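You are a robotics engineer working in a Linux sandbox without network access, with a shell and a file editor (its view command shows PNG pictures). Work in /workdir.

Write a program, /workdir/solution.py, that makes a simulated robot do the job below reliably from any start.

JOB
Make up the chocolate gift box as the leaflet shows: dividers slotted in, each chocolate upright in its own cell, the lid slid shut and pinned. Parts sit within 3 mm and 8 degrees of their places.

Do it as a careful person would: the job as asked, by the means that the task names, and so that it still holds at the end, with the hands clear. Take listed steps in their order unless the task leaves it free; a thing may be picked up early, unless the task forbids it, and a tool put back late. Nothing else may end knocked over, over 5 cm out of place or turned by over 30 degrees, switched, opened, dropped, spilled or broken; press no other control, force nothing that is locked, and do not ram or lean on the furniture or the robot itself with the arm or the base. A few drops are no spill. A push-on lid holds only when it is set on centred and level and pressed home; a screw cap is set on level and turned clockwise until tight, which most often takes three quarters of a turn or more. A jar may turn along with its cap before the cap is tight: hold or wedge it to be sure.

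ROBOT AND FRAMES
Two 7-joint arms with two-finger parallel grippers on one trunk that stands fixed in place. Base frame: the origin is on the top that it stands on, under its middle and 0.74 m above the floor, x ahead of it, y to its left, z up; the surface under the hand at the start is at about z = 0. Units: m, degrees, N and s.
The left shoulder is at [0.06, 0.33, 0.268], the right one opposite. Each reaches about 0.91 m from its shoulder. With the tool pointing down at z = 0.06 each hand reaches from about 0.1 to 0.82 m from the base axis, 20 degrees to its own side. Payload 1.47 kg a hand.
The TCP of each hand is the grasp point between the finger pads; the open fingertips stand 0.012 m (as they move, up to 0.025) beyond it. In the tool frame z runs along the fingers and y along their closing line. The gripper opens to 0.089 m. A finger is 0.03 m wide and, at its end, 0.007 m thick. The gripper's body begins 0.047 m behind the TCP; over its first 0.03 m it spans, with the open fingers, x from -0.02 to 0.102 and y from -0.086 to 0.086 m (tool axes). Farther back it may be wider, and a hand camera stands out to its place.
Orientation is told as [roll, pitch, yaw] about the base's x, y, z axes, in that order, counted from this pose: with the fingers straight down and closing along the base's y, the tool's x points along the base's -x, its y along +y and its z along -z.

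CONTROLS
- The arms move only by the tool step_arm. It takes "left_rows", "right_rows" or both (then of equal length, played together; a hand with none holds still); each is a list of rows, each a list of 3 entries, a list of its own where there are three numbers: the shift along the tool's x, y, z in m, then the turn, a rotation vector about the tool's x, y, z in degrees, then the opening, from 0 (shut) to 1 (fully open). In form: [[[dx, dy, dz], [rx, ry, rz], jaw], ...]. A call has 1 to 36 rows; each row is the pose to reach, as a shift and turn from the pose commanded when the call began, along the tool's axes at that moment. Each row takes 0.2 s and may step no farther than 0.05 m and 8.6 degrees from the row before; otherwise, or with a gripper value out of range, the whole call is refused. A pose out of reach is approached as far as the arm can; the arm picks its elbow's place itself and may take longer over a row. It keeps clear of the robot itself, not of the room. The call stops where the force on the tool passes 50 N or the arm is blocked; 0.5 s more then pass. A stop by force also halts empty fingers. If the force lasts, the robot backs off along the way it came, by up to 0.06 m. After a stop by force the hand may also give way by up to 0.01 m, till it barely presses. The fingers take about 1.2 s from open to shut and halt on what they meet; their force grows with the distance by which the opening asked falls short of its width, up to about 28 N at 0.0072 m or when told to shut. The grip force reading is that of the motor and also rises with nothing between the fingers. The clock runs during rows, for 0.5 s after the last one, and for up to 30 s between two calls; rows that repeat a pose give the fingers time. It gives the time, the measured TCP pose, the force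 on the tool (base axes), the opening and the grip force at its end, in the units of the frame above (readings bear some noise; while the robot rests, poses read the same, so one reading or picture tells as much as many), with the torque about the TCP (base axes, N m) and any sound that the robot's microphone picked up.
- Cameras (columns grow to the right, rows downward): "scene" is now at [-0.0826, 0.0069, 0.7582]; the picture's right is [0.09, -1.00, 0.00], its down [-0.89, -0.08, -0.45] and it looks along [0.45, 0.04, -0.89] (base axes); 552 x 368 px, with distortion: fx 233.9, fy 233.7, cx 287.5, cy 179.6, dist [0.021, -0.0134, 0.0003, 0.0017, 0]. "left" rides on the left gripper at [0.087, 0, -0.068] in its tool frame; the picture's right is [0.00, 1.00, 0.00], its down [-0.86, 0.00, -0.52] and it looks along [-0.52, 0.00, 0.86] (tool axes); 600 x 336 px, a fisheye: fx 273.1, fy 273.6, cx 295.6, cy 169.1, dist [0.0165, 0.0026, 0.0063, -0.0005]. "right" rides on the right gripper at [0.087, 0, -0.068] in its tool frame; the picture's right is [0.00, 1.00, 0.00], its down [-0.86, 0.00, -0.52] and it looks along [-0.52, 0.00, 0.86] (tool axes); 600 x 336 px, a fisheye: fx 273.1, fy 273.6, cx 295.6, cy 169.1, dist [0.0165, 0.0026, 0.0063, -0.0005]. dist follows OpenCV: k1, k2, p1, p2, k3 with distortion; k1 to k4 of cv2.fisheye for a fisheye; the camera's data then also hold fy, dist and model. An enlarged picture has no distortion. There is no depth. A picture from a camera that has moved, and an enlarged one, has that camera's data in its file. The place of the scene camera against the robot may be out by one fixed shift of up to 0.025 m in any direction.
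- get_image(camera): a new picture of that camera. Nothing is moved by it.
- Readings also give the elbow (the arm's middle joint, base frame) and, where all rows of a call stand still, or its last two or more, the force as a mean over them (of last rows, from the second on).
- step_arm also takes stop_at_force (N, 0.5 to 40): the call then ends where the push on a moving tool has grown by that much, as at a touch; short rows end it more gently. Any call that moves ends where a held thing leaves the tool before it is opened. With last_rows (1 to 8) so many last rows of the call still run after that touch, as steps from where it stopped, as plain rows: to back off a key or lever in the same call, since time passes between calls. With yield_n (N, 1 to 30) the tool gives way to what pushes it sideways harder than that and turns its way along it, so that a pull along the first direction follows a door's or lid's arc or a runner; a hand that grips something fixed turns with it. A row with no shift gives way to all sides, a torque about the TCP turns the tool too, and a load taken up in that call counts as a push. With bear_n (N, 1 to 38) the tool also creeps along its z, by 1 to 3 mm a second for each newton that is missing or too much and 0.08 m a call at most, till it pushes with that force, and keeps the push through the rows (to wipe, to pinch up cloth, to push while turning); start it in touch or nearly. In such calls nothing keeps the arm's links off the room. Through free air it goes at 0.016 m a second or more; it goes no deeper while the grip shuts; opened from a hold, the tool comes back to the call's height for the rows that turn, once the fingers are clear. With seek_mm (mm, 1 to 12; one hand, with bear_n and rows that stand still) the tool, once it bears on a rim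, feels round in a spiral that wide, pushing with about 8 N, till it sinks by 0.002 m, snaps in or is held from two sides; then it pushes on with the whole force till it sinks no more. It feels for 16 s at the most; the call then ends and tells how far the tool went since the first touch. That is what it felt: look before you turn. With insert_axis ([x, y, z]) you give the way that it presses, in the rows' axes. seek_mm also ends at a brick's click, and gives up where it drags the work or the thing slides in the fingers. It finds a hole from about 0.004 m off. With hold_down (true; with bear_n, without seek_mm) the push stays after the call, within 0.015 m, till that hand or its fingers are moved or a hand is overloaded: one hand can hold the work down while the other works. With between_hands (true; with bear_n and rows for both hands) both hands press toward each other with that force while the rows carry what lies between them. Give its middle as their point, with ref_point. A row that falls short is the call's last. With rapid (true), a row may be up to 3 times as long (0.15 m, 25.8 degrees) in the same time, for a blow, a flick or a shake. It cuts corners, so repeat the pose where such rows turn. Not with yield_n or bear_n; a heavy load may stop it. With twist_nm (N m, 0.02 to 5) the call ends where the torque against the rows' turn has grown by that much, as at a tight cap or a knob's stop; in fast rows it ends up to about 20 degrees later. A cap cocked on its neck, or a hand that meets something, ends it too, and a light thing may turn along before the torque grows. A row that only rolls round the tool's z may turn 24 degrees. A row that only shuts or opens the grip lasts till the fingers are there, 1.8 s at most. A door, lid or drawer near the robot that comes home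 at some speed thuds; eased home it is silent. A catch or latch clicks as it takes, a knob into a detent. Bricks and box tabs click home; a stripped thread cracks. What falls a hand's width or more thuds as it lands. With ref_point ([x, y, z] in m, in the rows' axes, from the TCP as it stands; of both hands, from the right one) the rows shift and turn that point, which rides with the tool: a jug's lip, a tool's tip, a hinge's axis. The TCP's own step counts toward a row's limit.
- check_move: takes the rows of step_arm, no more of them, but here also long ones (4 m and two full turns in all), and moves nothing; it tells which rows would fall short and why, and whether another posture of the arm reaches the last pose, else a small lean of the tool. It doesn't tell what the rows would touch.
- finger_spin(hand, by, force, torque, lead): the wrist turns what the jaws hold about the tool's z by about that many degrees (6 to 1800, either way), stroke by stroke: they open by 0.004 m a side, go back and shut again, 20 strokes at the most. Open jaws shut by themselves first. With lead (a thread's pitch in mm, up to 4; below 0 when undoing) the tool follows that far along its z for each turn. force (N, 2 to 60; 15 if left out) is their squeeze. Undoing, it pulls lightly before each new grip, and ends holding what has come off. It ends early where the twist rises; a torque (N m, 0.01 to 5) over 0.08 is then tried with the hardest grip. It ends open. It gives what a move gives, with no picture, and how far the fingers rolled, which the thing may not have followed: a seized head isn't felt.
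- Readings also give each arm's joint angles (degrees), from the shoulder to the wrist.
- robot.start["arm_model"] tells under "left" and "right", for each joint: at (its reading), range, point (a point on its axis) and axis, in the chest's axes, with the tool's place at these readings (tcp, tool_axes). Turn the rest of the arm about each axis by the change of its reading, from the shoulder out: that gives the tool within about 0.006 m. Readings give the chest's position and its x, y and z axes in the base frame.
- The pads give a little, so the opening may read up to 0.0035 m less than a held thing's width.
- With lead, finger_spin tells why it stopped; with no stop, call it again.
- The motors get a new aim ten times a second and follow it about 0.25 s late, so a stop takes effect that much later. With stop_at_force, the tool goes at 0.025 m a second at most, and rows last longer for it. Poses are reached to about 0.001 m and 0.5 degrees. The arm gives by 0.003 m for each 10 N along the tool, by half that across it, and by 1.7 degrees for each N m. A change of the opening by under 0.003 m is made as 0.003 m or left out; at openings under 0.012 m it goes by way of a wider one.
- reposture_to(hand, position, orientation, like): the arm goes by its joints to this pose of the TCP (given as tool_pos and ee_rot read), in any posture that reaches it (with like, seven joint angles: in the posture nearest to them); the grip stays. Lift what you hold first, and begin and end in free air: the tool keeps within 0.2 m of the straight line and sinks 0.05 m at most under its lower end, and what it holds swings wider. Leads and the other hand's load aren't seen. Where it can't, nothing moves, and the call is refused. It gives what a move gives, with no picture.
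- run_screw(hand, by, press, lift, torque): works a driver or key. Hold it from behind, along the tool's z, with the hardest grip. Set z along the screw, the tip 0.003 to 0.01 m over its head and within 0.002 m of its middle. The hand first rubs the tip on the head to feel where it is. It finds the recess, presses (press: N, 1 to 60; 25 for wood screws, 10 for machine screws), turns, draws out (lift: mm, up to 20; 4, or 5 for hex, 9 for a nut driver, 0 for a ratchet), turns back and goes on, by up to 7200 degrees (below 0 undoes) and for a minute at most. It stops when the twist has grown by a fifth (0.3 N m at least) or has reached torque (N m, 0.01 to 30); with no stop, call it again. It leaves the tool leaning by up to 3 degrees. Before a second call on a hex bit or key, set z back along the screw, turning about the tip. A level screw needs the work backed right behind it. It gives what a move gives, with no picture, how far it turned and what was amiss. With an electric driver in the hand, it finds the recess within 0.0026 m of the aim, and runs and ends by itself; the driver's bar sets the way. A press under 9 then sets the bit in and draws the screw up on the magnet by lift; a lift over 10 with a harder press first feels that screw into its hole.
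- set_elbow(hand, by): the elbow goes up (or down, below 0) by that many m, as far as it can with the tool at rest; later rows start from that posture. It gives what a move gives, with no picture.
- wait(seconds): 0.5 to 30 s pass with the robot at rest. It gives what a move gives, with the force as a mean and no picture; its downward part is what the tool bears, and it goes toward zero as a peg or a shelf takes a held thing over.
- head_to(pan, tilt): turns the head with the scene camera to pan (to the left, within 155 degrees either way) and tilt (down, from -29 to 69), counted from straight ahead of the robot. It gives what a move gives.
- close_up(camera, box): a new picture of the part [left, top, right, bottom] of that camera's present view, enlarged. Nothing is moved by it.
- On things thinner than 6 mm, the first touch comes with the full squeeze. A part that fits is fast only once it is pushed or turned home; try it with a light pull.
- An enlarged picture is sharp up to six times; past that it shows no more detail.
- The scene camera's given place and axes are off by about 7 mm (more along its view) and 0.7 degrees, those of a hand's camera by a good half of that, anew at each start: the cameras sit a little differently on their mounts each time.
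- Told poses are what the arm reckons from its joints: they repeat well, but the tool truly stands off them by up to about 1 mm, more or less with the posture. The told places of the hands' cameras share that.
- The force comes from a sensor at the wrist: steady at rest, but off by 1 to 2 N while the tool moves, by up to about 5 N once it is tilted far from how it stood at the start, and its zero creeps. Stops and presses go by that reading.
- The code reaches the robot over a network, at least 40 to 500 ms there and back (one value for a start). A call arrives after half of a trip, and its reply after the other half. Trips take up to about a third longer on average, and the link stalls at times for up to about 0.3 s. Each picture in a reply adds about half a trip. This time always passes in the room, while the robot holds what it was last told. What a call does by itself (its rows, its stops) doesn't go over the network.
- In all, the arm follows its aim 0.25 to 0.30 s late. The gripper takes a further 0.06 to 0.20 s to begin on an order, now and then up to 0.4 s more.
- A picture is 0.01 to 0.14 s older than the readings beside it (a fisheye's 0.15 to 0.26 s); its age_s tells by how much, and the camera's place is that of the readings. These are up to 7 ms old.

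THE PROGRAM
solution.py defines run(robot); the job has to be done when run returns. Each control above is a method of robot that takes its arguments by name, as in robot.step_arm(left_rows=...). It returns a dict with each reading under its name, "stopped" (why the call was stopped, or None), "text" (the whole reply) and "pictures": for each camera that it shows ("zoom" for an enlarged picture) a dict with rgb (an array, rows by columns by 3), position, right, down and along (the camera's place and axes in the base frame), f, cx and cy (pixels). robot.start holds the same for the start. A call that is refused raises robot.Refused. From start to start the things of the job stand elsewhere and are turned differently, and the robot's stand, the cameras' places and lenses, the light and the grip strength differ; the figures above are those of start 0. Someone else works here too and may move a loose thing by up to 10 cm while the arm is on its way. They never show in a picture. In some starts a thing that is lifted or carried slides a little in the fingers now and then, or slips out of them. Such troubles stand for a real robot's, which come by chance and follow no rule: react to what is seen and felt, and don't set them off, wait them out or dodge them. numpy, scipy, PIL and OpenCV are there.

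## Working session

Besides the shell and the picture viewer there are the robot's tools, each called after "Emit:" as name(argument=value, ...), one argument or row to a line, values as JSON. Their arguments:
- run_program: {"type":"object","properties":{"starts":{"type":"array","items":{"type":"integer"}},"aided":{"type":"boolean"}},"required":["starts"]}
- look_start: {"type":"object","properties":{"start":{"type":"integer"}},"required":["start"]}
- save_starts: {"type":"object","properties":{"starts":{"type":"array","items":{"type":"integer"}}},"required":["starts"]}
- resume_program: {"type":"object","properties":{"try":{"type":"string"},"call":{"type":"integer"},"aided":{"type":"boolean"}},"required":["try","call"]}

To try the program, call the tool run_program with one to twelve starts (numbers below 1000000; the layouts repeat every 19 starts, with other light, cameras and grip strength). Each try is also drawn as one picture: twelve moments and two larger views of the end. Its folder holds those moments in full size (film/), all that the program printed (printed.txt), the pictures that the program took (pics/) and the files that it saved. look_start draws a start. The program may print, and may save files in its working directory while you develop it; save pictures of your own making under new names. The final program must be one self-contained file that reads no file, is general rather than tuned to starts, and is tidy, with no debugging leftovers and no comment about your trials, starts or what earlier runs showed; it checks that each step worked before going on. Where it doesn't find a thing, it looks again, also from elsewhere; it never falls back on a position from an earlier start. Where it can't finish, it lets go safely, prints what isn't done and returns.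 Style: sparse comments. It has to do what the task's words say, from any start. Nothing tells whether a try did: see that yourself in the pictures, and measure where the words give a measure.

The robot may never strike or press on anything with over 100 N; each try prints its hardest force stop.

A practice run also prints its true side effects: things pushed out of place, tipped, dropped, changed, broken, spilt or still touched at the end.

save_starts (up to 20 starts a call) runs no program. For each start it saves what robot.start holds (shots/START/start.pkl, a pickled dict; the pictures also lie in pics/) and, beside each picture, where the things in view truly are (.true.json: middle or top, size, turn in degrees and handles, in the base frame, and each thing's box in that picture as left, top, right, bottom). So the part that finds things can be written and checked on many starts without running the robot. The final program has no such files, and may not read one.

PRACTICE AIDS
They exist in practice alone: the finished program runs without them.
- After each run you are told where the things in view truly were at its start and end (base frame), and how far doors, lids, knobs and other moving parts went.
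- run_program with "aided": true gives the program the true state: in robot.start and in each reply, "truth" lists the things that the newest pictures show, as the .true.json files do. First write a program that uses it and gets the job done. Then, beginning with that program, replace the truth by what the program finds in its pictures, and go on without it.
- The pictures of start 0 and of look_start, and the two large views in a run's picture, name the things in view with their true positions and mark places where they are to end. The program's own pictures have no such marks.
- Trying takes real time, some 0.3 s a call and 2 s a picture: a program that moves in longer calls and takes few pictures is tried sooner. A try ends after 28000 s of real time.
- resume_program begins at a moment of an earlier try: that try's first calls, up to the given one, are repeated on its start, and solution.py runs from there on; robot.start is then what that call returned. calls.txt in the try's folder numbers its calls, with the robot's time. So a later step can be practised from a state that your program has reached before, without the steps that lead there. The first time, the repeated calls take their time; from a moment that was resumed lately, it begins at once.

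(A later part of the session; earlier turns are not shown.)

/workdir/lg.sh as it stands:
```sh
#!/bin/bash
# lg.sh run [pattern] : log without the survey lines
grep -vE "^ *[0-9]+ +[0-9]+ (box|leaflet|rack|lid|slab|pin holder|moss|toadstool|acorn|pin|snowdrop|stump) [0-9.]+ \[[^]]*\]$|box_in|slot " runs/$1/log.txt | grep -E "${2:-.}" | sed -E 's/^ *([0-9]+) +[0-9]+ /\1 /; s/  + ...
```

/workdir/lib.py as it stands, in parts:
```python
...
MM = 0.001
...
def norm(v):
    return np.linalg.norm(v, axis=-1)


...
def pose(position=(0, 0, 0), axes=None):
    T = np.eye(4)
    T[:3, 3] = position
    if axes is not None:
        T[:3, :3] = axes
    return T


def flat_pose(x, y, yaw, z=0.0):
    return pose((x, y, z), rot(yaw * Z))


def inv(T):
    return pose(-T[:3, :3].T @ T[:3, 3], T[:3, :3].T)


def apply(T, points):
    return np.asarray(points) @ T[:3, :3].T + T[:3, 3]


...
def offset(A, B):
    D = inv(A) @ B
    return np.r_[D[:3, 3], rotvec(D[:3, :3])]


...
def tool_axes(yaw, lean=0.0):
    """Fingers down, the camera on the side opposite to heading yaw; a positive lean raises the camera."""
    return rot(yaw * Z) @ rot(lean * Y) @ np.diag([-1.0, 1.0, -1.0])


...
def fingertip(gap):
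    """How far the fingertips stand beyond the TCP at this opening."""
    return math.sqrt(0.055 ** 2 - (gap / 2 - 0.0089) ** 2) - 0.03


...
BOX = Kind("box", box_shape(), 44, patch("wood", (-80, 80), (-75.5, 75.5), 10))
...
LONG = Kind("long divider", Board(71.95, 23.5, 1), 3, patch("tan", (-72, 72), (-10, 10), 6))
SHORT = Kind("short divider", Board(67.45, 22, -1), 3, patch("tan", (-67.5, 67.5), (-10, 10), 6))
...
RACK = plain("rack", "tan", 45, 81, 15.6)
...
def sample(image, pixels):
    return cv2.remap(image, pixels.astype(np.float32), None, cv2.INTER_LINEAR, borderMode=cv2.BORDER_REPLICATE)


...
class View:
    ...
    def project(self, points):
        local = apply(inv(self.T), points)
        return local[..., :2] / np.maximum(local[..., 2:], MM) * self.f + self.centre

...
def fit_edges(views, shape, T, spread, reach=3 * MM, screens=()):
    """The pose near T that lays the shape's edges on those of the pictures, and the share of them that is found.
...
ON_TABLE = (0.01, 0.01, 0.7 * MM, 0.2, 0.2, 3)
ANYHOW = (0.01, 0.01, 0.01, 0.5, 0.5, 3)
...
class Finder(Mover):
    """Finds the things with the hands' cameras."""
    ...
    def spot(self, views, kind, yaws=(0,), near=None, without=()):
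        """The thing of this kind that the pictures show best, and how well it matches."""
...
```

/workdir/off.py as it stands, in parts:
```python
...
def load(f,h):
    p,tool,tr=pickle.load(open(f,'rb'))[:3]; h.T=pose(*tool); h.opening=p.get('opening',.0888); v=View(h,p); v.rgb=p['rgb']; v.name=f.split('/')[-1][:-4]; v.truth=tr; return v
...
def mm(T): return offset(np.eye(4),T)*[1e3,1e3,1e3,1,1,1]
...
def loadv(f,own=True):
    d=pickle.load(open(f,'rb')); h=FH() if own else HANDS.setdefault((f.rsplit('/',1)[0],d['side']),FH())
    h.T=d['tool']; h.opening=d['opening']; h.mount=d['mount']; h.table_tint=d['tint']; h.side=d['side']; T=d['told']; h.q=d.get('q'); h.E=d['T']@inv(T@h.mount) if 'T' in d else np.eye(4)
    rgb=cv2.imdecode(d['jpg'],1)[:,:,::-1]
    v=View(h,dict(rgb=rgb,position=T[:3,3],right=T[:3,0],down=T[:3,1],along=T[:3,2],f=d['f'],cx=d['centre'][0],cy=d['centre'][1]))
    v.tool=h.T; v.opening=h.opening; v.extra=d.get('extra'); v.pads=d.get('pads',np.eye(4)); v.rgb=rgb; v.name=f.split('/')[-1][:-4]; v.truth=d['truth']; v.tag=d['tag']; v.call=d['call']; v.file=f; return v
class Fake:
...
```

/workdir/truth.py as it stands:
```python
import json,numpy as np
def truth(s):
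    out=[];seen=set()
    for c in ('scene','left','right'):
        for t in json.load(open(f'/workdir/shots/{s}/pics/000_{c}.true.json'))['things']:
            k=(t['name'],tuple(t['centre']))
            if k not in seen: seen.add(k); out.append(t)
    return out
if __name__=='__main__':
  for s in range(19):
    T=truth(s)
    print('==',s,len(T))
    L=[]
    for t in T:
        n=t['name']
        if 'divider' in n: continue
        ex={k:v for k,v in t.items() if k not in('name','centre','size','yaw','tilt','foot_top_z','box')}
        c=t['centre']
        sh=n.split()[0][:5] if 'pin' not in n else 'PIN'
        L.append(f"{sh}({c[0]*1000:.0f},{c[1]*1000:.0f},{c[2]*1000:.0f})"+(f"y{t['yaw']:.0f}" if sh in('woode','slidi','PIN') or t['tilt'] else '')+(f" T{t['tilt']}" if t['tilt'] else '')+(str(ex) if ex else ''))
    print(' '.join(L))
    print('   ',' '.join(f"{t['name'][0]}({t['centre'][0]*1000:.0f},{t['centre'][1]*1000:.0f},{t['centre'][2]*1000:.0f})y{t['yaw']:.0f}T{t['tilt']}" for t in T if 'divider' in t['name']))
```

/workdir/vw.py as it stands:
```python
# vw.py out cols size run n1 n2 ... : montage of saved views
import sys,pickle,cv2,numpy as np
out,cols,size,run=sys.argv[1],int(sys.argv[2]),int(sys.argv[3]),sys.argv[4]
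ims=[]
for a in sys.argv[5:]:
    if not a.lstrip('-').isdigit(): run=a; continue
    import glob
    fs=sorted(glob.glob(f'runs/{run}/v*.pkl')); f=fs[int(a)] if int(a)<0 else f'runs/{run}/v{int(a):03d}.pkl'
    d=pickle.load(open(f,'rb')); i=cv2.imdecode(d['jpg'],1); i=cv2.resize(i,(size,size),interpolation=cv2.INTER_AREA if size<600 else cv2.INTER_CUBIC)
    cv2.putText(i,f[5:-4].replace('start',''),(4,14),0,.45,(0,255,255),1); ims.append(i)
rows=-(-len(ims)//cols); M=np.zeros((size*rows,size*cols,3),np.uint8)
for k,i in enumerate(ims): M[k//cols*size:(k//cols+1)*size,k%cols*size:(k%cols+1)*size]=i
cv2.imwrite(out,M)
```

View /workdir/tmp/m.png

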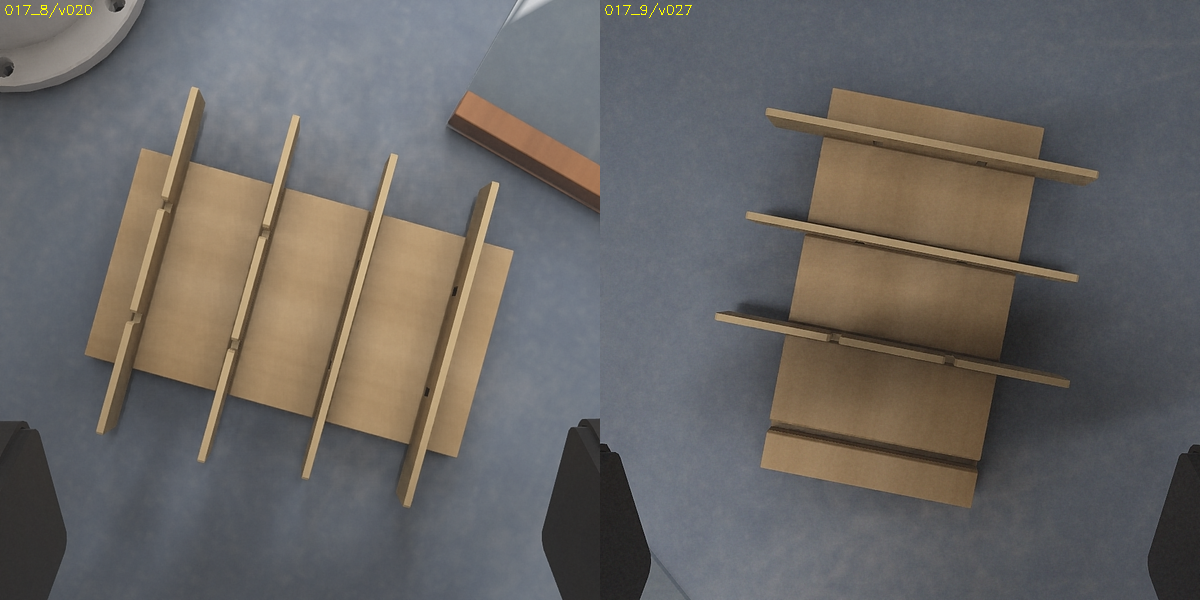

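```bash
cd /workdir && cat > tmp/r2.py <<'EOF'
import sys; sys.path.insert(0,'/workdir')
from off import *
lib.note=lambda *a:None
J=Finder(Fake(0))
for f in pickle.load(open('tmp/racks.pkl','rb')):
    v=loadv(f); near=v.eye+v.T[:3,2]*(v.eye[2]/-v.T[2,2])
    rack=J.spot([v],RACK,range(0,180,5),near)[0]
    rack.T,sh=fit_edges([v],RACK.shape,rack.T,ON_TABLE)
    line=f[5:-4]+' %.2f'%sh
    for y in (-0.063,-0.021,0.021,0.063):
        run=np.arange(-0.11,0.11,0.25*MM)
        pts=apply(rack.T,run[:,None]*X+np.array([(0,y+d*MM,0.0286) for d in (-.6,0,.6)])[:,None])
        prof=sample(v.image,v.project(pts)).mean(0)
        g=norm(np.gradient(prof,axis=0))*4
        res=[]
        for half,notch in ((71.95,23.5),(67.45,None)):
            s=np.arange(-0.03,0.03,0.25*MM)
            ge=ndimage.maximum_filter1d(g,5); gn=ndimage.maximum_filter1d(g,25)
            sc=[np.interp(s+k*(half-.3)*MM,run,ge) for k in (-1,1)]
            if notch: sc+=[2*np.interp(s+k*notch*MM,run,gn) for k in (-1,1)]
            sc=np.min(sc,0); res.append((sc.max(),s[sc.argmax()]))
        c=apply(rack.T,(0,y,0.019)); t=[t for t in v.truth if 'divider' in t['name'] and norm(c-t['centre'])<0.015]
        line+=' | %s L%.2f S%.2f %4.1f'%(t[0]['name'][0] if t else '-',res[0][0],res[1][0],max(res)[1]*1e3)
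    print(line)
EOF
python3 tmp/r2.py
```

```text
016_start0/v020 0.93 | s L0.05 S0.57  0.0 | s L0.05 S0.47  0.0 | l L0.48 S0.03 -0.2 | l L0.47 S0.04  0.0
016_start0/v029 0.94 | s L0.06 S0.47 -0.5 | s L0.05 S0.46 -0.2 | l L0.44 S0.03 -0.2 | - L0.15 S0.09 27.3
016_start0/v036 0.94 | s L0.08 S0.51 -0.5 | s L0.05 S0.52 -0.2 | - L0.05 S0.05 -12.0 | - L0.09 S0.08 24.3
016_start0/v044 0.95 | - L0.11 S0.07 22.8 | s L0.05 S0.54 -0.2 | - L0.12 S0.09 28.8 | - L0.14 S0.10 26.0
017_start1/v020 0.93 | s L0.04 S0.40 -0.2 | s L0.06 S0.37  0.0 | l L0.41 S0.03 -0.2 | l L0.34 S0.03 -0.2
017_start1/v027 0.94 | s L0.04 S0.36 -0.2 | s L0.04 S0.43 -0.2 | l L0.26 S0.04 -0.2 | - L0.08 S0.07 12.8
017_start1/v035 0.94 | s L0.03 S0.39 -0.2 | s L0.07 S0.42 -0.2 | - L0.05 S0.04 26.0 | - L0.06 S0.07 19.0
017_start1/v042 0.95 | - L0.04 S0.04 18.5 | s L0.03 S0.41 -0.2 | - L0.06 S0.07 -25.0 | - L0.05 S0.06 15.5
017_start10/v020 0.94 | s L0.06 S0.45 -0.5 | s L0.03 S0.46 -0.2 | l L0.43 S0.03  0.0 | l L0.49 S0.02 -0.2
017_start10/v029 0.94 | - L0.05 S0.84 25.0 | s L0.03 S0.44  0.0 | l L0.44 S0.03 -0.2 | l L0.44 S0.03 -0.2
017_start10/v036 0.94 | - L0.07 S0.85 25.0 | s L0.04 S0.46 -0.2 | l L0.44 S0.02  0.0 | l L0.46 S0.03 -0.7
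017_start10/v043 0.96 | - L0.06 S0.84 24.8 | s L0.03 S0.42 -0.2 | l L0.40 S0.02  0.0 | - L0.04 S0.04 -0.5
017_start2/v020 0.92 | s L0.03 S0.45  0.0 | s L0.04 S0.46  0.0 | l L0.45 S0.04  0.0 | l L0.49 S0.03 -0.2
017_start2/v027 0.94 | s L0.03 S0.42 -0.2 | s L0.04 S0.45 -0.2 | l L0.41 S0.04 -0.5 | - L0.05 S0.05 -27.5
017_start2/v034 0.93 | s L0.03 S0.45  0.0 | s L0.04 S0.46  0.0 | - L0.05 S0.05  9.3 | - L0.04 S0.06 14.5
017_start2/v041 0.94 | - L0.03 S0.03 -26.2 | s L0.03 S0.45 -0.2 | - L0.04 S0.06 -2.2 | - L0.05 S0.07 -20.2
017_start23/v020 0.93 | s L0.05 S0.40 -0.2 | s L0.07 S0.41 -0.2 | l L0.35 S0.04 -0.2 | l L0.40 S0.03 -0.2
017_start23/v027 0.93 | s L0.05 S0.41 -0.5 | s L0.06 S0.49 -0.2 | l L0.44 S0.04 -0.2 | - L0.06 S0.05 27.0
017_start28/v020 0.93 | s L0.03 S0.44 -0.2 | s L0.03 S0.46 -0.2 | l L0.44 S0.02  0.0 | l L0.37 S0.02 -0.2
017_start28/v028 0.95 | s L0.03 S0.40 -0.5 | s L0.03 S0.44  0.0 | l L0.43 S0.03  0.0 | - L0.03 S0.04 -22.2
017_start28/v035 0.93 | s L0.03 S0.45 -0.2 | s L0.03 S0.44  0.0 | - L0.04 S0.04 -20.2 | - L0.04 S0.03  0.5
017_start28/v043 0.94 | - L0.03 S0.03 -24.7 | s L0.03 S0.44 -0.2 | - L0.04 S0.04 -12.0 | - L0.03 S0.03 -1.0
017_start3/v020 0.93 | s L0.04 S0.42 -0.5 | s L0.03 S0.43 -0.2 | l L0.45 S0.02 -0.5 | l L0.41 S0.05  0.0
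017_start3/v027 0.93 | s L0.02 S0.45  0.0 | s L0.02 S0.44  0.0 | l L0.40 S0.02 -0.2 | - L0.05 S0.05 24.0
017_start3/v034 0.94 | s L0.03 S0.46  0.0 | s L0.02 S0.46  0.0 | - L0.05 S0.04 29.8 | - L0.04 S0.06 24.8
017_start3/v041 0.95 | - L0.03 S0.03 -7.2 | s L0.03 S0.43 -0.5 | - L0.08 S0.04 29.8 | - L0.06 S0.05 29.8
017_start7/v020 0.93 | s L0.04 S0.49  0.0 | s L0.04 S0.44  0.0 | l L0.40 S0.03 -0.2 | l L0.31 S0.04 -0.2
017_start7/v027 0.94 | s L0.05 S0.42 -0.2 | s L0.06 S0.49 -0.5 | l L0.48 S0.03 -0.2 | - L0.05 S0.05 -26.5
017_start7/v037 0.94 | s L0.04 S0.47  0.0 | s L0.04 S0.46  0.0 | - L0.05 S0.06 -29.5 | - L0.06 S0.06 18.3
017_start7/v044 0.94 | - L0.15 S0.05 28.3 | s L0.05 S0.46 -0.5 | - L0.07 S0.06 29.5 | - L0.05 S0.06  7.5
017_start8/v020 0.94 | s L0.04 S0.59 -0.5 | s L0.02 S0.54  0.0 | l L0.44 S0.02  0.0 | l L0.49 S0.02  0.0
017_start9/v020 0.94 | s L0.05 S0.56 -0.5 | s L0.04 S0.45 -0.2 | l L0.43 S0.05  0.0 | l L0.42 S0.04  0.0
017_start9/v027 0.94 | s L0.05 S0.49 -0.5 | s L0.05 S0.51  0.0 | l L0.48 S0.05  0.0 | - L0.04 S0.04 -30.0
017_start9/v037 0.94 | s L0.04 S0.51 -0.2 | s L0.05 S0.50  0.0 | - L0.07 S0.07 -29.0 | - L0.05 S0.07 -24.7
017_start9/v044 0.95 | - L0.05 S0.06 -14.2 | s L0.04 S0.45 -0.2 | - L0.09 S0.07 -28.2 | - L0.05 S0.06  0.3
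```

```bash
cd /workdir && python3 vw.py tmp/m.png 3 500 017_start23 22 29 30 017_start1 37 38 39; ./lg.sh 017_start23 . 130 | sed -n 30,62p
```

```text
195 grasp long divider 0.003 0.0029 24.8 [-0.6 -0.3 0.9]
200 refit long divider [-3.11 0.02 -0.02 -0. -0.12 0.1 ] 0.76
200 refit box [ 0.02 -0.08 0.32 0.04 0.02 0.05] 0.93
200 true-est long divider [ 0.83 -2.66 -5.12] tilt 0 0 dyaw -0.1
200 rel [-3.39 0.05 64.12 -0.06 -0.27 -0.19]
202 refit long divider [-0.38 0.2 0.42 -0.02 -0.06 0.03] 0.71
202 refit box [ 0.16 -0.03 0.16 -0.01 -0.04 -0. ] 0.94
202 true-est long divider [ 0.4 -3.34 -6.22] tilt 1 0 dyaw -0.2
202 rel [-0.19 0.33 43.06 0.11 0.02 -0.14]
206 stop step_arm 110 stopped in row 8 (right hand): touch
206 down 0
206 refit long divider [-0.95 -0.12 0.56 -0.01 0.16 0.07] 0.87
206 refit box [-0.36 0.17 -0.1 -0.01 0.04 -0.01] 0.96
206 true-est long divider [ 0.37 -4.37 -6.86] tilt 1 0 dyaw -0.2
206 rel [-0.89 0.21 38.8 0.11 0.04 -0.07]
213 stop step_arm 113 stopped in row 4 (right hand): touch
213 down 1
213 refit long divider [-0.25 -0. 0.33 -0.01 0.2 0.01] 0.78
213 refit box [-0.1 -0.02 0.03 0.02 -0.01 -0. ] 0.96
213 true-est long divider [ 0.49 -4.6 -7.1 ] tilt 0 0 dyaw -0.2
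213 rel [-1.01 0.14 39.02 0.08 0.46 -0.06]
216 stop step_arm 116 stopped in row 6 (right hand): touch
216 down 2
216 refit long divider [-0.14 0.12 0.16 -0.01 0.08 -0.1 ] 0.76
216 refit box [ 0.1 0.03 0.05 -0.04 0.01 -0.03] 0.96
216 true-est long divider [-0.21 -4.24 -6.52] tilt 0 0 dyaw -0.1
216 rel [-0.77 -0.24 38.38 -0.19 0.03 -0.13]
222 stop step_arm 119 stopped in row 4 (right hand): touch
222 down 3
222 refit long divider [ 0.16 -0.22 0.14 -0.02 -0.04 0.12] 0.72
222 refit box [ 0.28 -0.13 0.12 0.02 -0.02 0.06] 0.95
222 true-est long divider [ 0.04 -4.43 -7.36] tilt 1 0 dyaw -0.5
222 rel [-0.26 -0.36 38.1 -0.03 -0.09 0.13]
```

View /workdir/tmp/m.png

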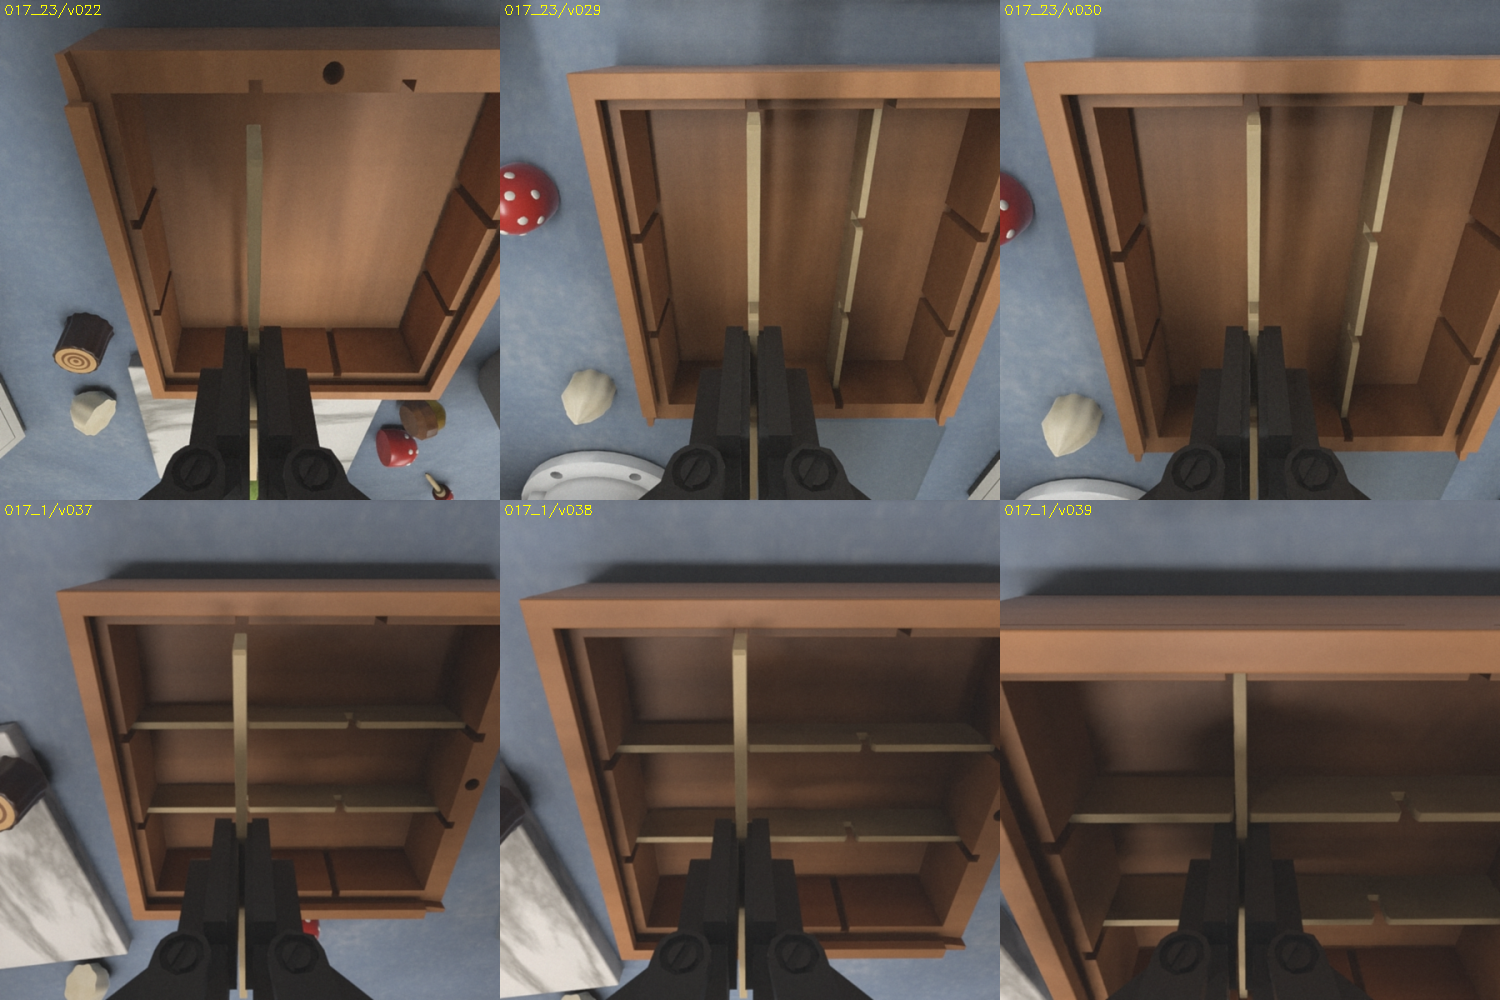

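```bash
cd /workdir && cat > tmp/d5.py <<'EOF'
import sys; sys.path.insert(0,'/workdir')
from off import *
import os
if not os.path.exists('tmp/inhand.pkl'):
    out=[]
    for r in sorted(glob.glob('runs/01[67]_*')):
        for f in sorted(glob.glob(r+'/v*.pkl'))[16:70]:
            d=pickle.load(open(f,'rb'))
            if 0.002<d['opening']<0.004:
                t=[t for t in d['truth'] if 'divider' in t['name'] and norm(apply(d['tool'],(0,0,.025))-t['centre'])<0.015]
                if t: out.append((f,t[0]))
    pickle.dump(out,open('tmp/inhand.pkl','wb'))
L=pickle.load(open('tmp/inhand.pkl','rb'))
for f,t in L:
    v=loadv(f); kind=LONG if 'long' in t['name'] else SHORT
    if t['centre'][2]<0.05: continue
    T=v.tool@inv(pose(axes=tool_axes(0))@pose(-fingertip(3*MM)*Z))
    t0=time.time()
    fits=[fit_edges([v],kind.shape,T@pose((dx*MM,0,dz*MM)),(1.5*MM,.7*MM,3*MM,.3,.7,.5),1.2*MM) for dx in range(-10,11,2) for dz in (0,-4,-8)]
    fits.sort(key=lambda f:-f[1])
    F,s=fits[0]
    o=[f for f in fits if norm(offset(F,f[0])[:3])>2*MM][0]
    print(f[5:-4],kind.name[0],mm(inv(T)@F),'%.2f'%s,'err',apply(inv(F),t['centre'])[[0,2]]*1e3,'next %.2f'%o[1],mm(inv(T)@o[0])[[0,2]],round(time.time()-t0,1))
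EOF
python3 tmp/d5.py | head -70
```

```text
016_start0/v022 l [ 8.04 -0.41  2.36  0.01  0.07  0.14] 0.70 err [-7.6  -4.12] next 0.68 [3.35 1.34] 0.3
016_start0/v023 l [ 3.13 -0.42  1.21  0.01  0.02  0.14] 0.69 err [-2.43 -3.2 ] next 0.67 [5.61 1.85] 0.5
016_start0/v031 l [-0.57 -0.49  0.77  0.02  0.   -0.01] 0.88 err [ 0.27 -0.52] next 0.82 [ 2.58 -4.23] 0.5
016_start0/v032 l [-0.87 -0.57  0.75  0.02  0.11 -0.01] 0.90 err [ 0.59 -0.17] next 0.84 [ 2.11 -3.  ] 0.5
016_start0/v038 s [-0.82  0.17 -0.63  0.   -0.05 -0.06] 1.00 err [ 0.35 -1.12] next 1.00 [-0.4  -3.19] 0.5
016_start0/v039 s [-0.82  0.04 -0.72 -0.   -0.1  -0.02] 1.00 err [ 0.41 -1.01] next 1.00 [-0.39 -3.33] 0.5
016_start0/v046 s [-0.46 -0.34 -0.32  0.01  0.01 -0.01] 1.00 err [ 0.26 -1.72] next 1.00 [-0.05 -2.95] 0.5
016_start0/v047 s [-0.07 -0.44 -0.14  0.02 -0.03  0.03] 1.00 err [ 0.37 -2.58] next 1.00 [ 0.34 -2.71] 0.5
017_start1/v022 l [-0.37  0.43  0.57 -0.01  0.11 -0.07] 0.95 err [ 0.71 -0.12] next 0.79 [ 1.38 -2.14] 0.6
017_start1/v023 l [-2.18  0.42  2.23 -0.03  0.08 -0.01] 0.90 err [ 1.93 -2.46] next 0.88 [-0.77  0.45] 0.4
017_start1/v029 l [-0.16 -0.35  0.36 -0.    0.09 -0.11] 0.93 err [ 0.76 -0.1 ] next 0.84 [ 1.71 -2.02] 0.4
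017_start1/v030 l [-0.    0.18  0.79  0.02  0.1  -0.06] 0.96 err [ 0.17 -0.11] next 0.89 [ 1.61 -1.22] 0.4
017_start1/v037 s [ 1.62  0.32 -6.15  0.01  0.33 -0.14] 0.94 err [-1.11  6.89] next 0.91 [0.07 1.28] 0.3
017_start1/v038 s [-0.32  0.28  1.11  0.02  0.03  0.05] 0.93 err [ 0.35 -1.44] next 0.93 [ 0.23 -1.66] 0.5
017_start1/v044 s [ 1.95  0.48 -5.68  0.03  0.37 -0.06] 0.99 err [-1.01  5.84] next 0.96 [0.39 1.56] 0.4
017_start1/v045 s [ 0.46  0.52  1.29  0.01 -0.09 -0.05] 1.00 err [ 0.21 -1.91] next 0.99 [ 1.22 -2.38] 0.3
017_start10/v022 s [-3.58  0.14 -2.07 -0.02  0.26 -0.17] 0.96 err [-0.6   2.79] next 0.96 [-4.07  1.24] 0.3
017_start10/v023 s [-4.33  0.52 -1.89  0.03  0.21 -0.19] 0.93 err [-0.69  2.23] next 0.93 [-4.72  0.88] 0.3
017_start10/v038 l [-0.23  0.2  -1.56 -0.05  0.06 -0.31] 0.94 err [-0.16  0.2 ] next 0.88 [ 1.36 -3.79] 0.4
017_start10/v039 l [ 0.02  0.04 -1.46 -0.04  0.08 -0.26] 1.00 err [ 0.09 -0.19] next 0.94 [-1.8   0.77] 0.3
017_start10/v045 s [-0.65 -0.15 -0.43 -0.05 -0.05 -0.16] 1.00 err [ 0.8  -2.25] next 1.00 [-0.18 -2.99] 0.3
017_start10/v046 s [-1.22 -0.41  0.5  -0.08 -0.02 -0.21] 1.00 err [ 0.63 -2.17] next 1.00 [-0.57 -2.89] 0.3
017_start2/v022 l [-0.   -0.49  0.83  0.01  0.16  0.1 ] 0.93 err [ 0.78 -0.18] next 0.80 [ 1.54 -0.8 ] 0.3
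017_start2/v023 l [ 0.29 -0.36  0.42  0.01  0.15  0.07] 0.96 err [ 0.48 -0.45] next 0.85 [ 4.26 -5.  ] 0.3
017_start2/v029 l [-0.13 -0.36  0.54 -0.01  0.13  0.08] 0.94 err [ 0.48 -0.01] next 0.80 [ 3.73 -4.67] 0.3
017_start2/v030 l [-0.53 -0.32  0.13  0.01  0.13  0.19] 0.94 err [0.85 0.22] next 0.78 [ 1.36 -2.89] 0.3
017_start2/v036 s [-0.12  0.14  0.59 -0.01  0.1   0.04] 1.00 err [ 0.77 -0.14] next 1.00 [ 0.38 -2.09] 0.3
017_start2/v037 s [-0.19 -0.01  0.71 -0.    0.12  0.1 ] 1.00 err [0.88 0.37] next 1.00 [ 0.32 -2.  ] 0.3
017_start2/v043 s [-0.88  0.09  0.24 -0.01  0.11  0.05] 1.00 err [1.47 0.1 ] next 1.00 [-0.37 -2.43] 0.3
017_start2/v044 s [-0.75  0.    0.37 -0.01  0.13  0.06] 1.00 err [1.27 0.18] next 1.00 [-0.23 -2.35] 0.3
017_start23/v022 l [ 1.51 -0.27  0.25 -0.01  0.19  0.13] 0.71 err [-0.13 -2.22] next 0.71 [ 5.66 -4.64] 0.3
017_start23/v023 l [ 5.68 -0.26  0.46  0.    0.06  0.11] 0.68 err [-5.32 -1.92] next 0.68 [1.52 0.39] 0.3
017_start23/v029 l [ 0.07  0.04 -4.38 -0.    0.32  0.07] 0.95 err [-0.46 -0.16] next 0.84 [-3.35  0.26] 0.3
017_start23/v030 l [ 0.26  0.21 -4.62 -0.    0.09  0.02] 0.95 err [-0.32 -0.58] next 0.79 [ 1.83 -7.36] 0.3
017_start28/v022 l [-0.13 -0.16  0.73 -0.02  0.07 -0.14] 0.93 err [-0.59  0.01] next 0.87 [ 1.52 -1.82] 0.3
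017_start28/v023 l [ 0.2  -0.15  0.88 -0.01 -0.   -0.12] 0.96 err [-0.67 -0.71] next 0.89 [ 1.74 -1.37] 0.3
017_start28/v030 l [-0.8  -0.36  1.   -0.02  0.07 -0.13] 0.89 err [-0.52 -0.87] next 0.89 [ 0.88 -1.43] 0.3
017_start28/v031 l [-0.59 -0.02  0.69 -0.03  0.1  -0.02] 0.94 err [-0.54 -0.04] next 0.85 [ 1.08 -1.76] 0.3
017_start28/v037 s [-0.65 -0.32  0.26 -0.05  0.02  0.  ] 1.00 err [0.42 0.2 ] next 1.00 [-0.1  -2.65] 0.3
017_start28/v038 s [-0.36 -0.29  0.53 -0.06  0.02  0.02] 1.00 err [ 0.03 -0.15] next 1.00 [ 0.17 -2.26] 0.3
017_start28/v045 s [-1.28 -0.6   0.66 -0.04  0.13  0.  ] 1.00 err [ 0.89 -0.94] next 0.99 [-0.67 -2.46] 0.3
017_start28/v046 s [-0.88 -0.42  0.16 -0.05  0.09  0.03] 1.00 err [0.61 0.28] next 1.00 [-0.37 -2.65] 0.3
017_start3/v022 l [ 0.07 -0.27  0.58  0.01  0.03 -0.02] 0.88 err [ 0.93 -0.02] next 0.80 [ 1.63 -1.64] 0.3
017_start3/v023 l [-0.27 -0.17  0.83  0.04  0.05 -0.01] 0.76 err [ 1.89 -0.76] next 0.70 [ 3.18 -3.86] 0.3
017_start3/v029 l [-0.13  0.05  0.68  0.08  0.13 -0.05] 0.91 err [-1.39 -0.88] next 0.83 [ 1.54 -1.97] 0.4
017_start3/v030 l [-0.07 -0.15  0.97  0.04  0.1  -0.02] 0.91 err [-1.16 -0.37] next 0.82 [ 1.55 -1.61] 0.3
017_start3/v036 s [ 0.38 -0.49 -4.85  0.09  0.4   0.07] 0.98 err [-2.51  4.8 ] next 0.97 [-0.67  0.76] 0.3
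017_start3/v037 s [-0.23 -0.78 -1.79  0.07  0.14  0.12] 0.98 err [-1.61  1.96] next 0.95 [-0.69  0.76] 0.3
017_start3/v043 s [ 1.33  0.3  -2.48  0.12  0.25  0.05] 0.95 err [0.88 2.28] next 0.95 [0.59 1.06] 0.3
017_start3/v044 s [ 0.75  0.84  0.49  0.06  0.08 -0.11] 0.95 err [ 1.9  -0.19] next 0.94 [ 1.44 -2.82] 0.3
017_start7/v022 l [ 0.01  0.13  1.21 -0.01 -0.14  0.04] 0.86 err [0.65 0.02] next 0.81 [ 5.02 -6.36] 0.3
017_start7/v023 l [ 0.01  0.25  1.16 -0.02  0.02  0.  ] 0.99 err [1.14 0.21] next 0.80 [ 1.63 -0.3 ] 0.3
017_start7/v029 l [ 0.08 -0.38  1.29  0.02  0.23  0.17] 0.87 err [-0.23 -0.09] next 0.78 [ 1.8  -0.46] 0.3
017_start7/v030 l [ 0.08 -0.29  1.42  0.01  0.27  0.22] 0.87 err [-0.85  0.12] next 0.77 [ 1.8  -0.44] 0.3
017_start7/v039 s [ 1.76  0.39 -2.44 -0.02  0.2  -0.19] 1.00 err [-0.98  3.27] next 0.98 [1.21 0.21] 0.3
017_start7/v040 s [ 0.56  0.23  0.99 -0.02 -0.   -0.09] 1.00 err [ 0.4  -0.43] next 1.00 [ 1.4 -2.8] 0.3
017_start7/v046 s [-1.33 -0.15  1.07 -0.01  0.01 -0.  ] 1.00 err [ 0.98 -0.68] next 1.00 [-0.56 -2.54] 0.3
017_start7/v047 s [-1.35 -0.78  0.94  0.02 -0.08  0.18] 1.00 err [ 1.29 -0.91] next 1.00 [-0.57 -2.77] 0.3
017_start8/v022 s [ 6.47 -0.28  1.06  0.02  0.2   0.01] 0.96 err [-0.04 -0.57] next 0.96 [ 7.56 -2.68] 0.3
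017_start8/v023 s [ 6.33 -0.35  1.01  0.01  0.23  0.07] 0.98 err [ 0.31 -0.8 ] next 0.96 [ 7.5  -2.82] 0.3
017_start9/v022 l [-1.2  -0.2   0.62  0.01  0.02  0.1 ] 0.97 err [ 0.11 -0.08] next 0.84 [ 1.9  -3.54] 0.3
017_start9/v023 l [-1.21 -0.29  0.84  0.01  0.02  0.18] 1.00 err [ 0.3 -0.2] next 0.82 [ 0.49 -1.83] 0.3
017_start9/v029 l [ 0.72  0.28  0.27 -0.02  0.05  0.1 ] 0.93 err [ 0.47 -0.3 ] next 0.86 [ 2.39 -1.8 ] 0.3
017_start9/v030 l [ 0.53  0.4   0.32 -0.02  0.1   0.07] 0.99 err [0.45 0.36] next 0.84 [ 5.84 -6.9 ] 0.4
017_start9/v039 s [ 0.18  0.08  0.89 -0.01  0.12  0.09] 1.00 err [ 0.63 -0.35] next 1.00 [ 1.11 -2.71] 0.3
017_start9/v040 s [ 0.02  0.1   0.75 -0.01  0.14  0.14] 1.00 err [ 0.64 -0.11] next 1.00 [ 0.96 -2.88] 0.3
017_start9/v046 s [-0.03  0.09  0.17 -0.    0.01  0.02] 1.00 err [0.03 0.63] next 1.00 [ 0.51 -2.24] 0.3
017_start9/v047 s [-0.05  0.01  0.13  0.    0.02  0.06] 1.00 err [-0.    0.37] next 1.00 [ 0.48 -2.25] 0.3
```

```bash
cd /workdir && cat st.py; python3 st.py 017 | sort -k2,2 | cut -c1-170
```

```text
# st.py runprefix : statistics of chocolate placing
import sys,glob,re,numpy as np
np.set_printoptions(precision=2,suppress=True,linewidth=160)
num=lambda s:np.array(re.findall(r'-?\d+\.?\d*',s),float)
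R=[]
for f in sorted(glob.glob(f'runs/{sys.argv[1]}_*/log.txt')):
    L=[l[10:].strip() for l in open(f)]; g=None
    for i,l in enumerate(L):
        if l.startswith('grasp'): g=num(l); kind=l.split()[1]
        if l.startswith('miss'): te=num(L[i-1].split('[')[1]) if 'true' in L[i-1] else np.zeros(5); ih=[num(x) for x in L[i-3:i] if x.startswith('refit '+kind)][-1]
        if l.startswith('left'):
            rel=num(l); c=[x for x in L[i:] if x.startswith('CHECK '+kind)]
            nxt=[x for x in L[i:i+40] if x.startswith(('CHECK','STEP'))]; nxt=nxt[:[x[:4] for x in nxt+['STEP']].index('STEP')]
            if nxt: R.append((f[5:-8],kind,g[2],rel[1:4],num(nxt[-1]),te[:3],ih))
for key,name in ((lambda r:r[1],'kind'),(lambda r:int(np.digitize(r[2],[8,16])),'force')):
    for k in sorted(set(map(key,R))):
        S=[r for r in R if key(r)==k]; e=np.array([np.hypot(*r[4][:2]) for r in S]); d=np.array([np.hypot(*(r[4][:2]-r[3][:2])) for r in S])
        print(k,len(S),'final mean/max %.2f %.2f'%(e.mean(),e.max()),'vs release %.2f %.2f'%(d.mean(),d.max()),'share min %.2f'%min(r[4][6] for r in S),'inhand share min %.2f'%min(r[6][6] for r in S),'inhand mean',np.mean([r[6][:3] for r in S],0),'true-est',np.mean([r[5] for r in S],0), 'F %.1f'%min(r[2] for r in S))
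for r in R:
    if np.hypot(*r[4][:2])>1.8 or abs(r[5]).max()>2: print(r[0],r[1],r[2],'rel',r[3],'check',r[4][[0,1,6]],'true-est',r[5],'inhand',r[6][[0,1,2,3,4,6]])
moss 12 final mean/max 0.67 1.67 vs release 0.44 0.86 share min 0.87 inhand share min 0.97 inhand mean [ 0.03  0.1  -0.27] true-est [ 0.48 -0.02  0.1 ] F 7.7
snowdrop 12 final mean/max 0.76 2.10 vs release 0.72 2.12 share min 0.30 inhand share min 0.58 inhand mean [ 0.08 -0.06 -0.21] true-est [ 0.19 -0.14 -0.18] F 9.8
stump 12 final mean/max 0.64 1.53 vs release 0.59 1.38 share min 0.52 inhand share min 0.77 inhand mean [-0.17  0.11 -0.35] true-est [0.42 0.09 0.42] F 3.7
toadstool 12 final mean/max 0.91 2.28 vs release 0.73 2.46 share min 0.74 inhand share min 0.87 inhand mean [-0.17  0.04 -0.2 ] true-est [0.6  0.21 0.67] F 2.6
1 14 final mean/max 0.75 1.57 vs release 0.66 2.11 share min 0.53 inhand share min 0.60 inhand mean [-0.12  0.06 -0.19] true-est [ 0.22 -0.06  0.13] F 8.0
0 19 final mean/max 0.79 2.99 vs release 0.65 2.58 share min 0.52 inhand share min 0.77 inhand mean [-0.12  0.11 -0.16] true-est [0.55 0.16 0.31] F 2.6
2 19 final mean/max 0.83 2.10 vs release 0.71 2.12 share min 0.30 inhand share min 0.58 inhand mean [ 0.08  0.01 -0.28] true-est [0.47 0.02 0.12] F 16.0
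acorn 4 final mean/max 1.41 2.99 vs release 1.30 2.58 share min 0.74 inhand share min 0.89 inhand mean [0.03 0.21 0.37] true-est [ 0.58  0.24 -0.55] F 5.7
017_start1 acorn 7.3 rel [-0.02  0.63 11.31] check [2.04 2.18 0.84] true-est [ 0.65  0.46 -0.33] inhand [-0.2   0.49  0.2  -0.17 -0.06  0.95]
017_start2 snowdrop 19.6 rel [-0.06 -0.19 10.61] check [-1.94  0.8   0.3 ] true-est [ 1.02 -0.55 -1.48] inhand [ 0.82  0.67 -0.56  0.09  0.43  0.58]
017_start2 toadstool 7.9 rel [ 0.2   0.12 11.76] check [-2.25  0.34  0.88] true-est [0.61 0.75 1.03] inhand [-0.09  0.35 -0.   -0.27  0.01  0.95]
```

```bash
cd /workdir && grep -E "box_in|cal " runs/017_start15/log.txt; cat > tmp/b2.py <<'EOF'
import sys; sys.path.insert(0,'/workdir')
from off import *
lib.note=lambda *a:None
J=Finder(Fake(0))
for r,n in (('017_start15',14),('017_start15',15),('017_start15',16),('017_start8',14),('017_start8',8)):
    v=loadv(f'runs/{r}/v{n:03d}.pkl'); near=v.eye+v.T[:3,2]*(v.eye[2]/-v.T[2,2])
    box,sc=J.spot([v],BOX,range(0,180,5),near)
    print(r,n,mm(box.T))
    for dz in (0,-10,10,-20,20):
      for reach in (3,):
        t0=time.time()
        fits=[fit_edges([v],BOX.shape,box.T@flat_pose(0,0,t,dz*MM),ANYHOW,reach*MM) for t in (0,90,180,270)]
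        print(dz,reach,[round(f[1],2) for f in fits],mm(max(fits,key=lambda f:f[1])[0]),round(time.time()-t0,1))
EOF
python3 tmp/b2.py; grep -h " cal " runs/01[4-7]*/log.txt | cut -c10-75
```

```text
  49   62 box_in 0.95 [0.65, 0.28, 0.79, 0.21]
  57   70 box_in 0.95 [0.63, 0.25, 0.79, 0.27]
  64   78 box_in 0.96 [0.65, 0.25, 0.79, 0.27]
  82   92 cal left [ 2.34 -0.03  0.96 -0.14  0.3  -0.26] [ 0.    0.01 -0.11  0.03  0.1  -0.03  0.09] [345.04 -31.09 -82.69] worst 1.9
  92  103 box_in 0.89 [0.3, 0.27, 0.32, 0.24]
  99  111 box_in 0.89 [0.3, 0.29, 0.33, 0.28]
 109  119 box_in 0.89 [0.29, 0.28, 0.34, 0.29]
 128  137 cal right [-9.23 -8.27  2.72 -1.31 -0.66  0.64] [ 0.    0.09  0.38 -1.21  2.79  0.83  0.21] [332.5  -17.3  -85.43] worst 29.1
017_start15 14 [343.12 -33.47   0.     0.     0.    96.  ]
0 3 [0.29, 0.35, 0.46, 0.33] [341.64 -33.03  -1.01   0.9    0.08 -82.8 ] 0.6
-10 3 [0.43, 0.39, 0.39, 0.41] [344.63 -35.18 -13.12  -2.57   1.56  96.76] 0.6
10 3 [0.26, 0.23, 0.26, 0.21] [343.   -33.55   9.02   2.53  -0.82  95.91] 0.6
-20 3 [0.31, 0.3, 0.55, 0.3] [345.4  -35.18 -16.31   2.63  -0.44 -83.17] 0.6
20 3 [0.25, 0.21, 0.22, 0.22] [343.38 -33.43  20.87  -4.18   0.19  96.52] 0.6
017_start15 15 [339.63 -32.37   0.     0.     0.    96.  ]
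0 3 [0.35, 0.34, 0.31, 0.27] [338.42 -33.4   -1.12  -2.27   1.22  96.57] 0.6
-10 3 [0.67, 0.29, 0.85, 0.34] [340.76 -30.84 -14.48  -0.27   0.38 -82.73] 0.6
10 3 [0.25, 0.35, 0.34, 0.29] [ 338.73  -31.94    7.26    1.91    2.01 -173.04] 0.6
-20 3 [0.36, 0.4, 0.85, 0.29] [340.76 -30.84 -14.48  -0.28   0.38 -82.73] 0.6
20 3 [0.22, 0.21, 0.28, 0.2] [340.67 -31.41  16.25   1.61   1.05 -82.98] 0.7
017_start15 16 [345.78 -28.47   0.     0.     0.    99.  ]
0 3 [0.28, 0.29, 0.27, 0.27] [ 345.59  -28.87   -0.84   -1.06    1.   -172.03] 0.6
-10 3 [0.35, 0.25, 0.85, 0.31] [347.33 -29.75 -14.78   0.62   0.07 -82.74] 0.6
10 3 [0.25, 0.21, 0.26, 0.21] [345.2  -28.79   9.59  -1.14   1.83 -81.64] 0.6
-20 3 [0.41, 0.37, 0.85, 0.26] [347.33 -29.75 -14.78   0.62   0.07 -82.74] 0.6
20 3 [0.21, 0.25, 0.19, 0.24] [ 346.02  -27.54   20.12    1.03    2.47 -172.24] 0.6
017_start8 14 [374.42 -43.95   0.     0.     0.    90.  ]
0 3 [0.69, 0.39, 0.85, 0.39] [374.56 -44.32  -5.92  -0.02  -0.28 -89.8 ] 0.6
-10 3 [0.69, 0.22, 0.85, 0.29] [374.56 -44.32  -5.92  -0.02  -0.28 -89.8 ] 0.6
10 3 [0.29, 0.37, 0.25, 0.37] [ 374.2   -42.67    6.05    2.25    0.73 -179.68] 0.4
-20 3 [0.31, 0.34, 0.37, 0.38] [376.27 -43.06 -19.27  -0.2   -0.88   0.16] 0.4
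20 3 [0.27, 0.22, 0.32, 0.22] [374.37 -45.1   23.75   0.63   0.96 -89.81] 0.5
017_start8 8 [374.34 -45.05   0.     0.     0.    90.  ]
0 3 [0.61, 0.25, 0.75, 0.28] [374.29 -45.55  -4.9   -0.1   -0.04 -90.35] 0.5
-10 3 [0.62, 0.27, 0.74, 0.27] [374.29 -45.55  -4.9   -0.1   -0.04 -90.35] 0.5
10 3 [0.28, 0.32, 0.25, 0.33] [374.5  -43.62   6.76   0.56   0.58  -0.22] 0.6
-20 3 [0.32, 0.3, 0.26, 0.3] [372.62 -45.22 -25.29  -0.18  -0.4   89.76] 0.6
20 3 [0.32, 0.25, 0.35, 0.25] [374.31 -45.7   25.79   0.64  -0.09 -90.3 ] 0.6
 cal left [ 1.72 -0.91 -1.26 -0.38  0.04 -0.12] [369.59  66.31   0
 cal right [-0.26  1.18  4.91  0.13  0.2  -0.27] [368.61  66.78  -
 cal left [-0.61 -3.31 -0.07 -0.19 -0.24  0.42] [ 186.23 -104.36  
 cal right [ 0.05 -0.3   0.12 -0.02 -0.34  0.28] [ 185.14 -104.59 
 cal left [-2.77 -1.56 -0.4  -0.11  0.13 -0.05] [344.51 -32.53   0
 cal right [-1.17  0.76 -8.5   0.15 -0.24  0.65] [344.15 -31.73   
 cal left [-1.   -3.29 -0.03 -0.21 -0.19  0.36] [ 186.17 -104.22  
 cal right [ 0.1  -0.23  0.74  0.02 -0.34  0.23] [ 185.25 -104.73 
 cal left [ 2.51 -2.38 -2.38 -0.08 -0.15  0.34] [348.35  56.27   1
 cal right [-0.18 -1.4  -6.57  0.41  0.17  0.15] [346.89  56.81  -
 cal left [ 2.11 -0.95 -1.25 -0.36 -0.04  0.02] [-0.   -0.01 -0.02
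 cal right [ 0.11  1.3   4.75  0.13  0.07 -0.16] [-0.    0.02 -0.0
 cal left [-2.   -1.66 -1.61 -0.23  0.1  -0.1 ] [ 0.    0.08  0.07
 cal right [5.81 0.72 0.71 0.44 0.29 0.12] [ 0.   -0.07 -0.06  0.0
 cal left [ 0.38 -0.61 -0.88 -0.27 -0.13  0.02] [ 0.    0.01 -0.05
 cal right [ 1.71  2.02  6.49 -0.33  0.21 -0.29] [-0.   -0.04  0.0
 cal left [-3.22 -3.17 -3.47  0.07  0.23 -0.02] [-0.    0.05  0.01
 cal right [ 1.89  1.61 -3.44 -0.33  0.36 -0.01] [-0.   -0.    0.0
 cal left [-2.12  2.82  1.05 -0.29 -0.09 -0.04] [-0.    0.07  0.03
 cal right [ 2.56 -0.03  2.63 -0.18 -0.07 -0.12] [ 0.   -0.02 -0. 
 cal left [ 2.34 -0.03  0.96 -0.14  0.3  -0.26] [ 0.    0.01 -0.11
 cal right [-9.23 -8.27  2.72 -1.31 -0.66  0.64] [ 0.    0.09  0.3
 cal left [-4.77  1.64  2.83 -0.23 -0.03 -0.06] [-0.    0.01  0.04
 cal right [ 0.1   0.93 -0.04 -0.14 -0.12 -0.04] [-0.    0.02 -0.0
 cal left [-1.42 -2.98 -0.17 -0.13 -0.06  0.09] [-0.    0.06  0.02
 cal right [-0.85  0.26 -0.98 -0.09 -0.11 -0.02] [ 0.    0.03  0.1
 cal left [ 0.92 -6.01 -2.51 -0.08  0.21 -0.  ] [ 0.   -0.04  0.05
 cal right [ 2.4   2.99 -5.68 -0.03  0.31  0.13] [ 0.    0.07  0.0
 cal left [-1.97 -1.73 -1.47 -0.24  0.09 -0.12] [-0.    0.05  0.11
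 cal right [5.57 0.63 0.75 0.42 0.31 0.  ] [ 0.   -0.06 -0.18  0.0
 cal left [-3.14 -1.61  2.26 -0.04  0.17 -0.03] [ 0.    0.07  0.12
 cal right [-1.08 -1.19  0.34 -0.04  0.17  0.53] [ 0.    0.07  0.0
 cal left [-1.45 -0.41 -5.71  0.1   0.04 -0.28] [ 0.    0.07 -0.06
 cal right [ 0.23  2.12 -6.19  0.14 -0.21  0.22] [ 0.    0.05  0.0
 cal left [-1.83  1.81  0.14  0.36 -0.2   0.05] [-0.    0.03 -0.07
 cal right [ 0.27 -3.9   3.5  -0.24 -0.23 -0.07] [-0.   -0.04  0.0
```

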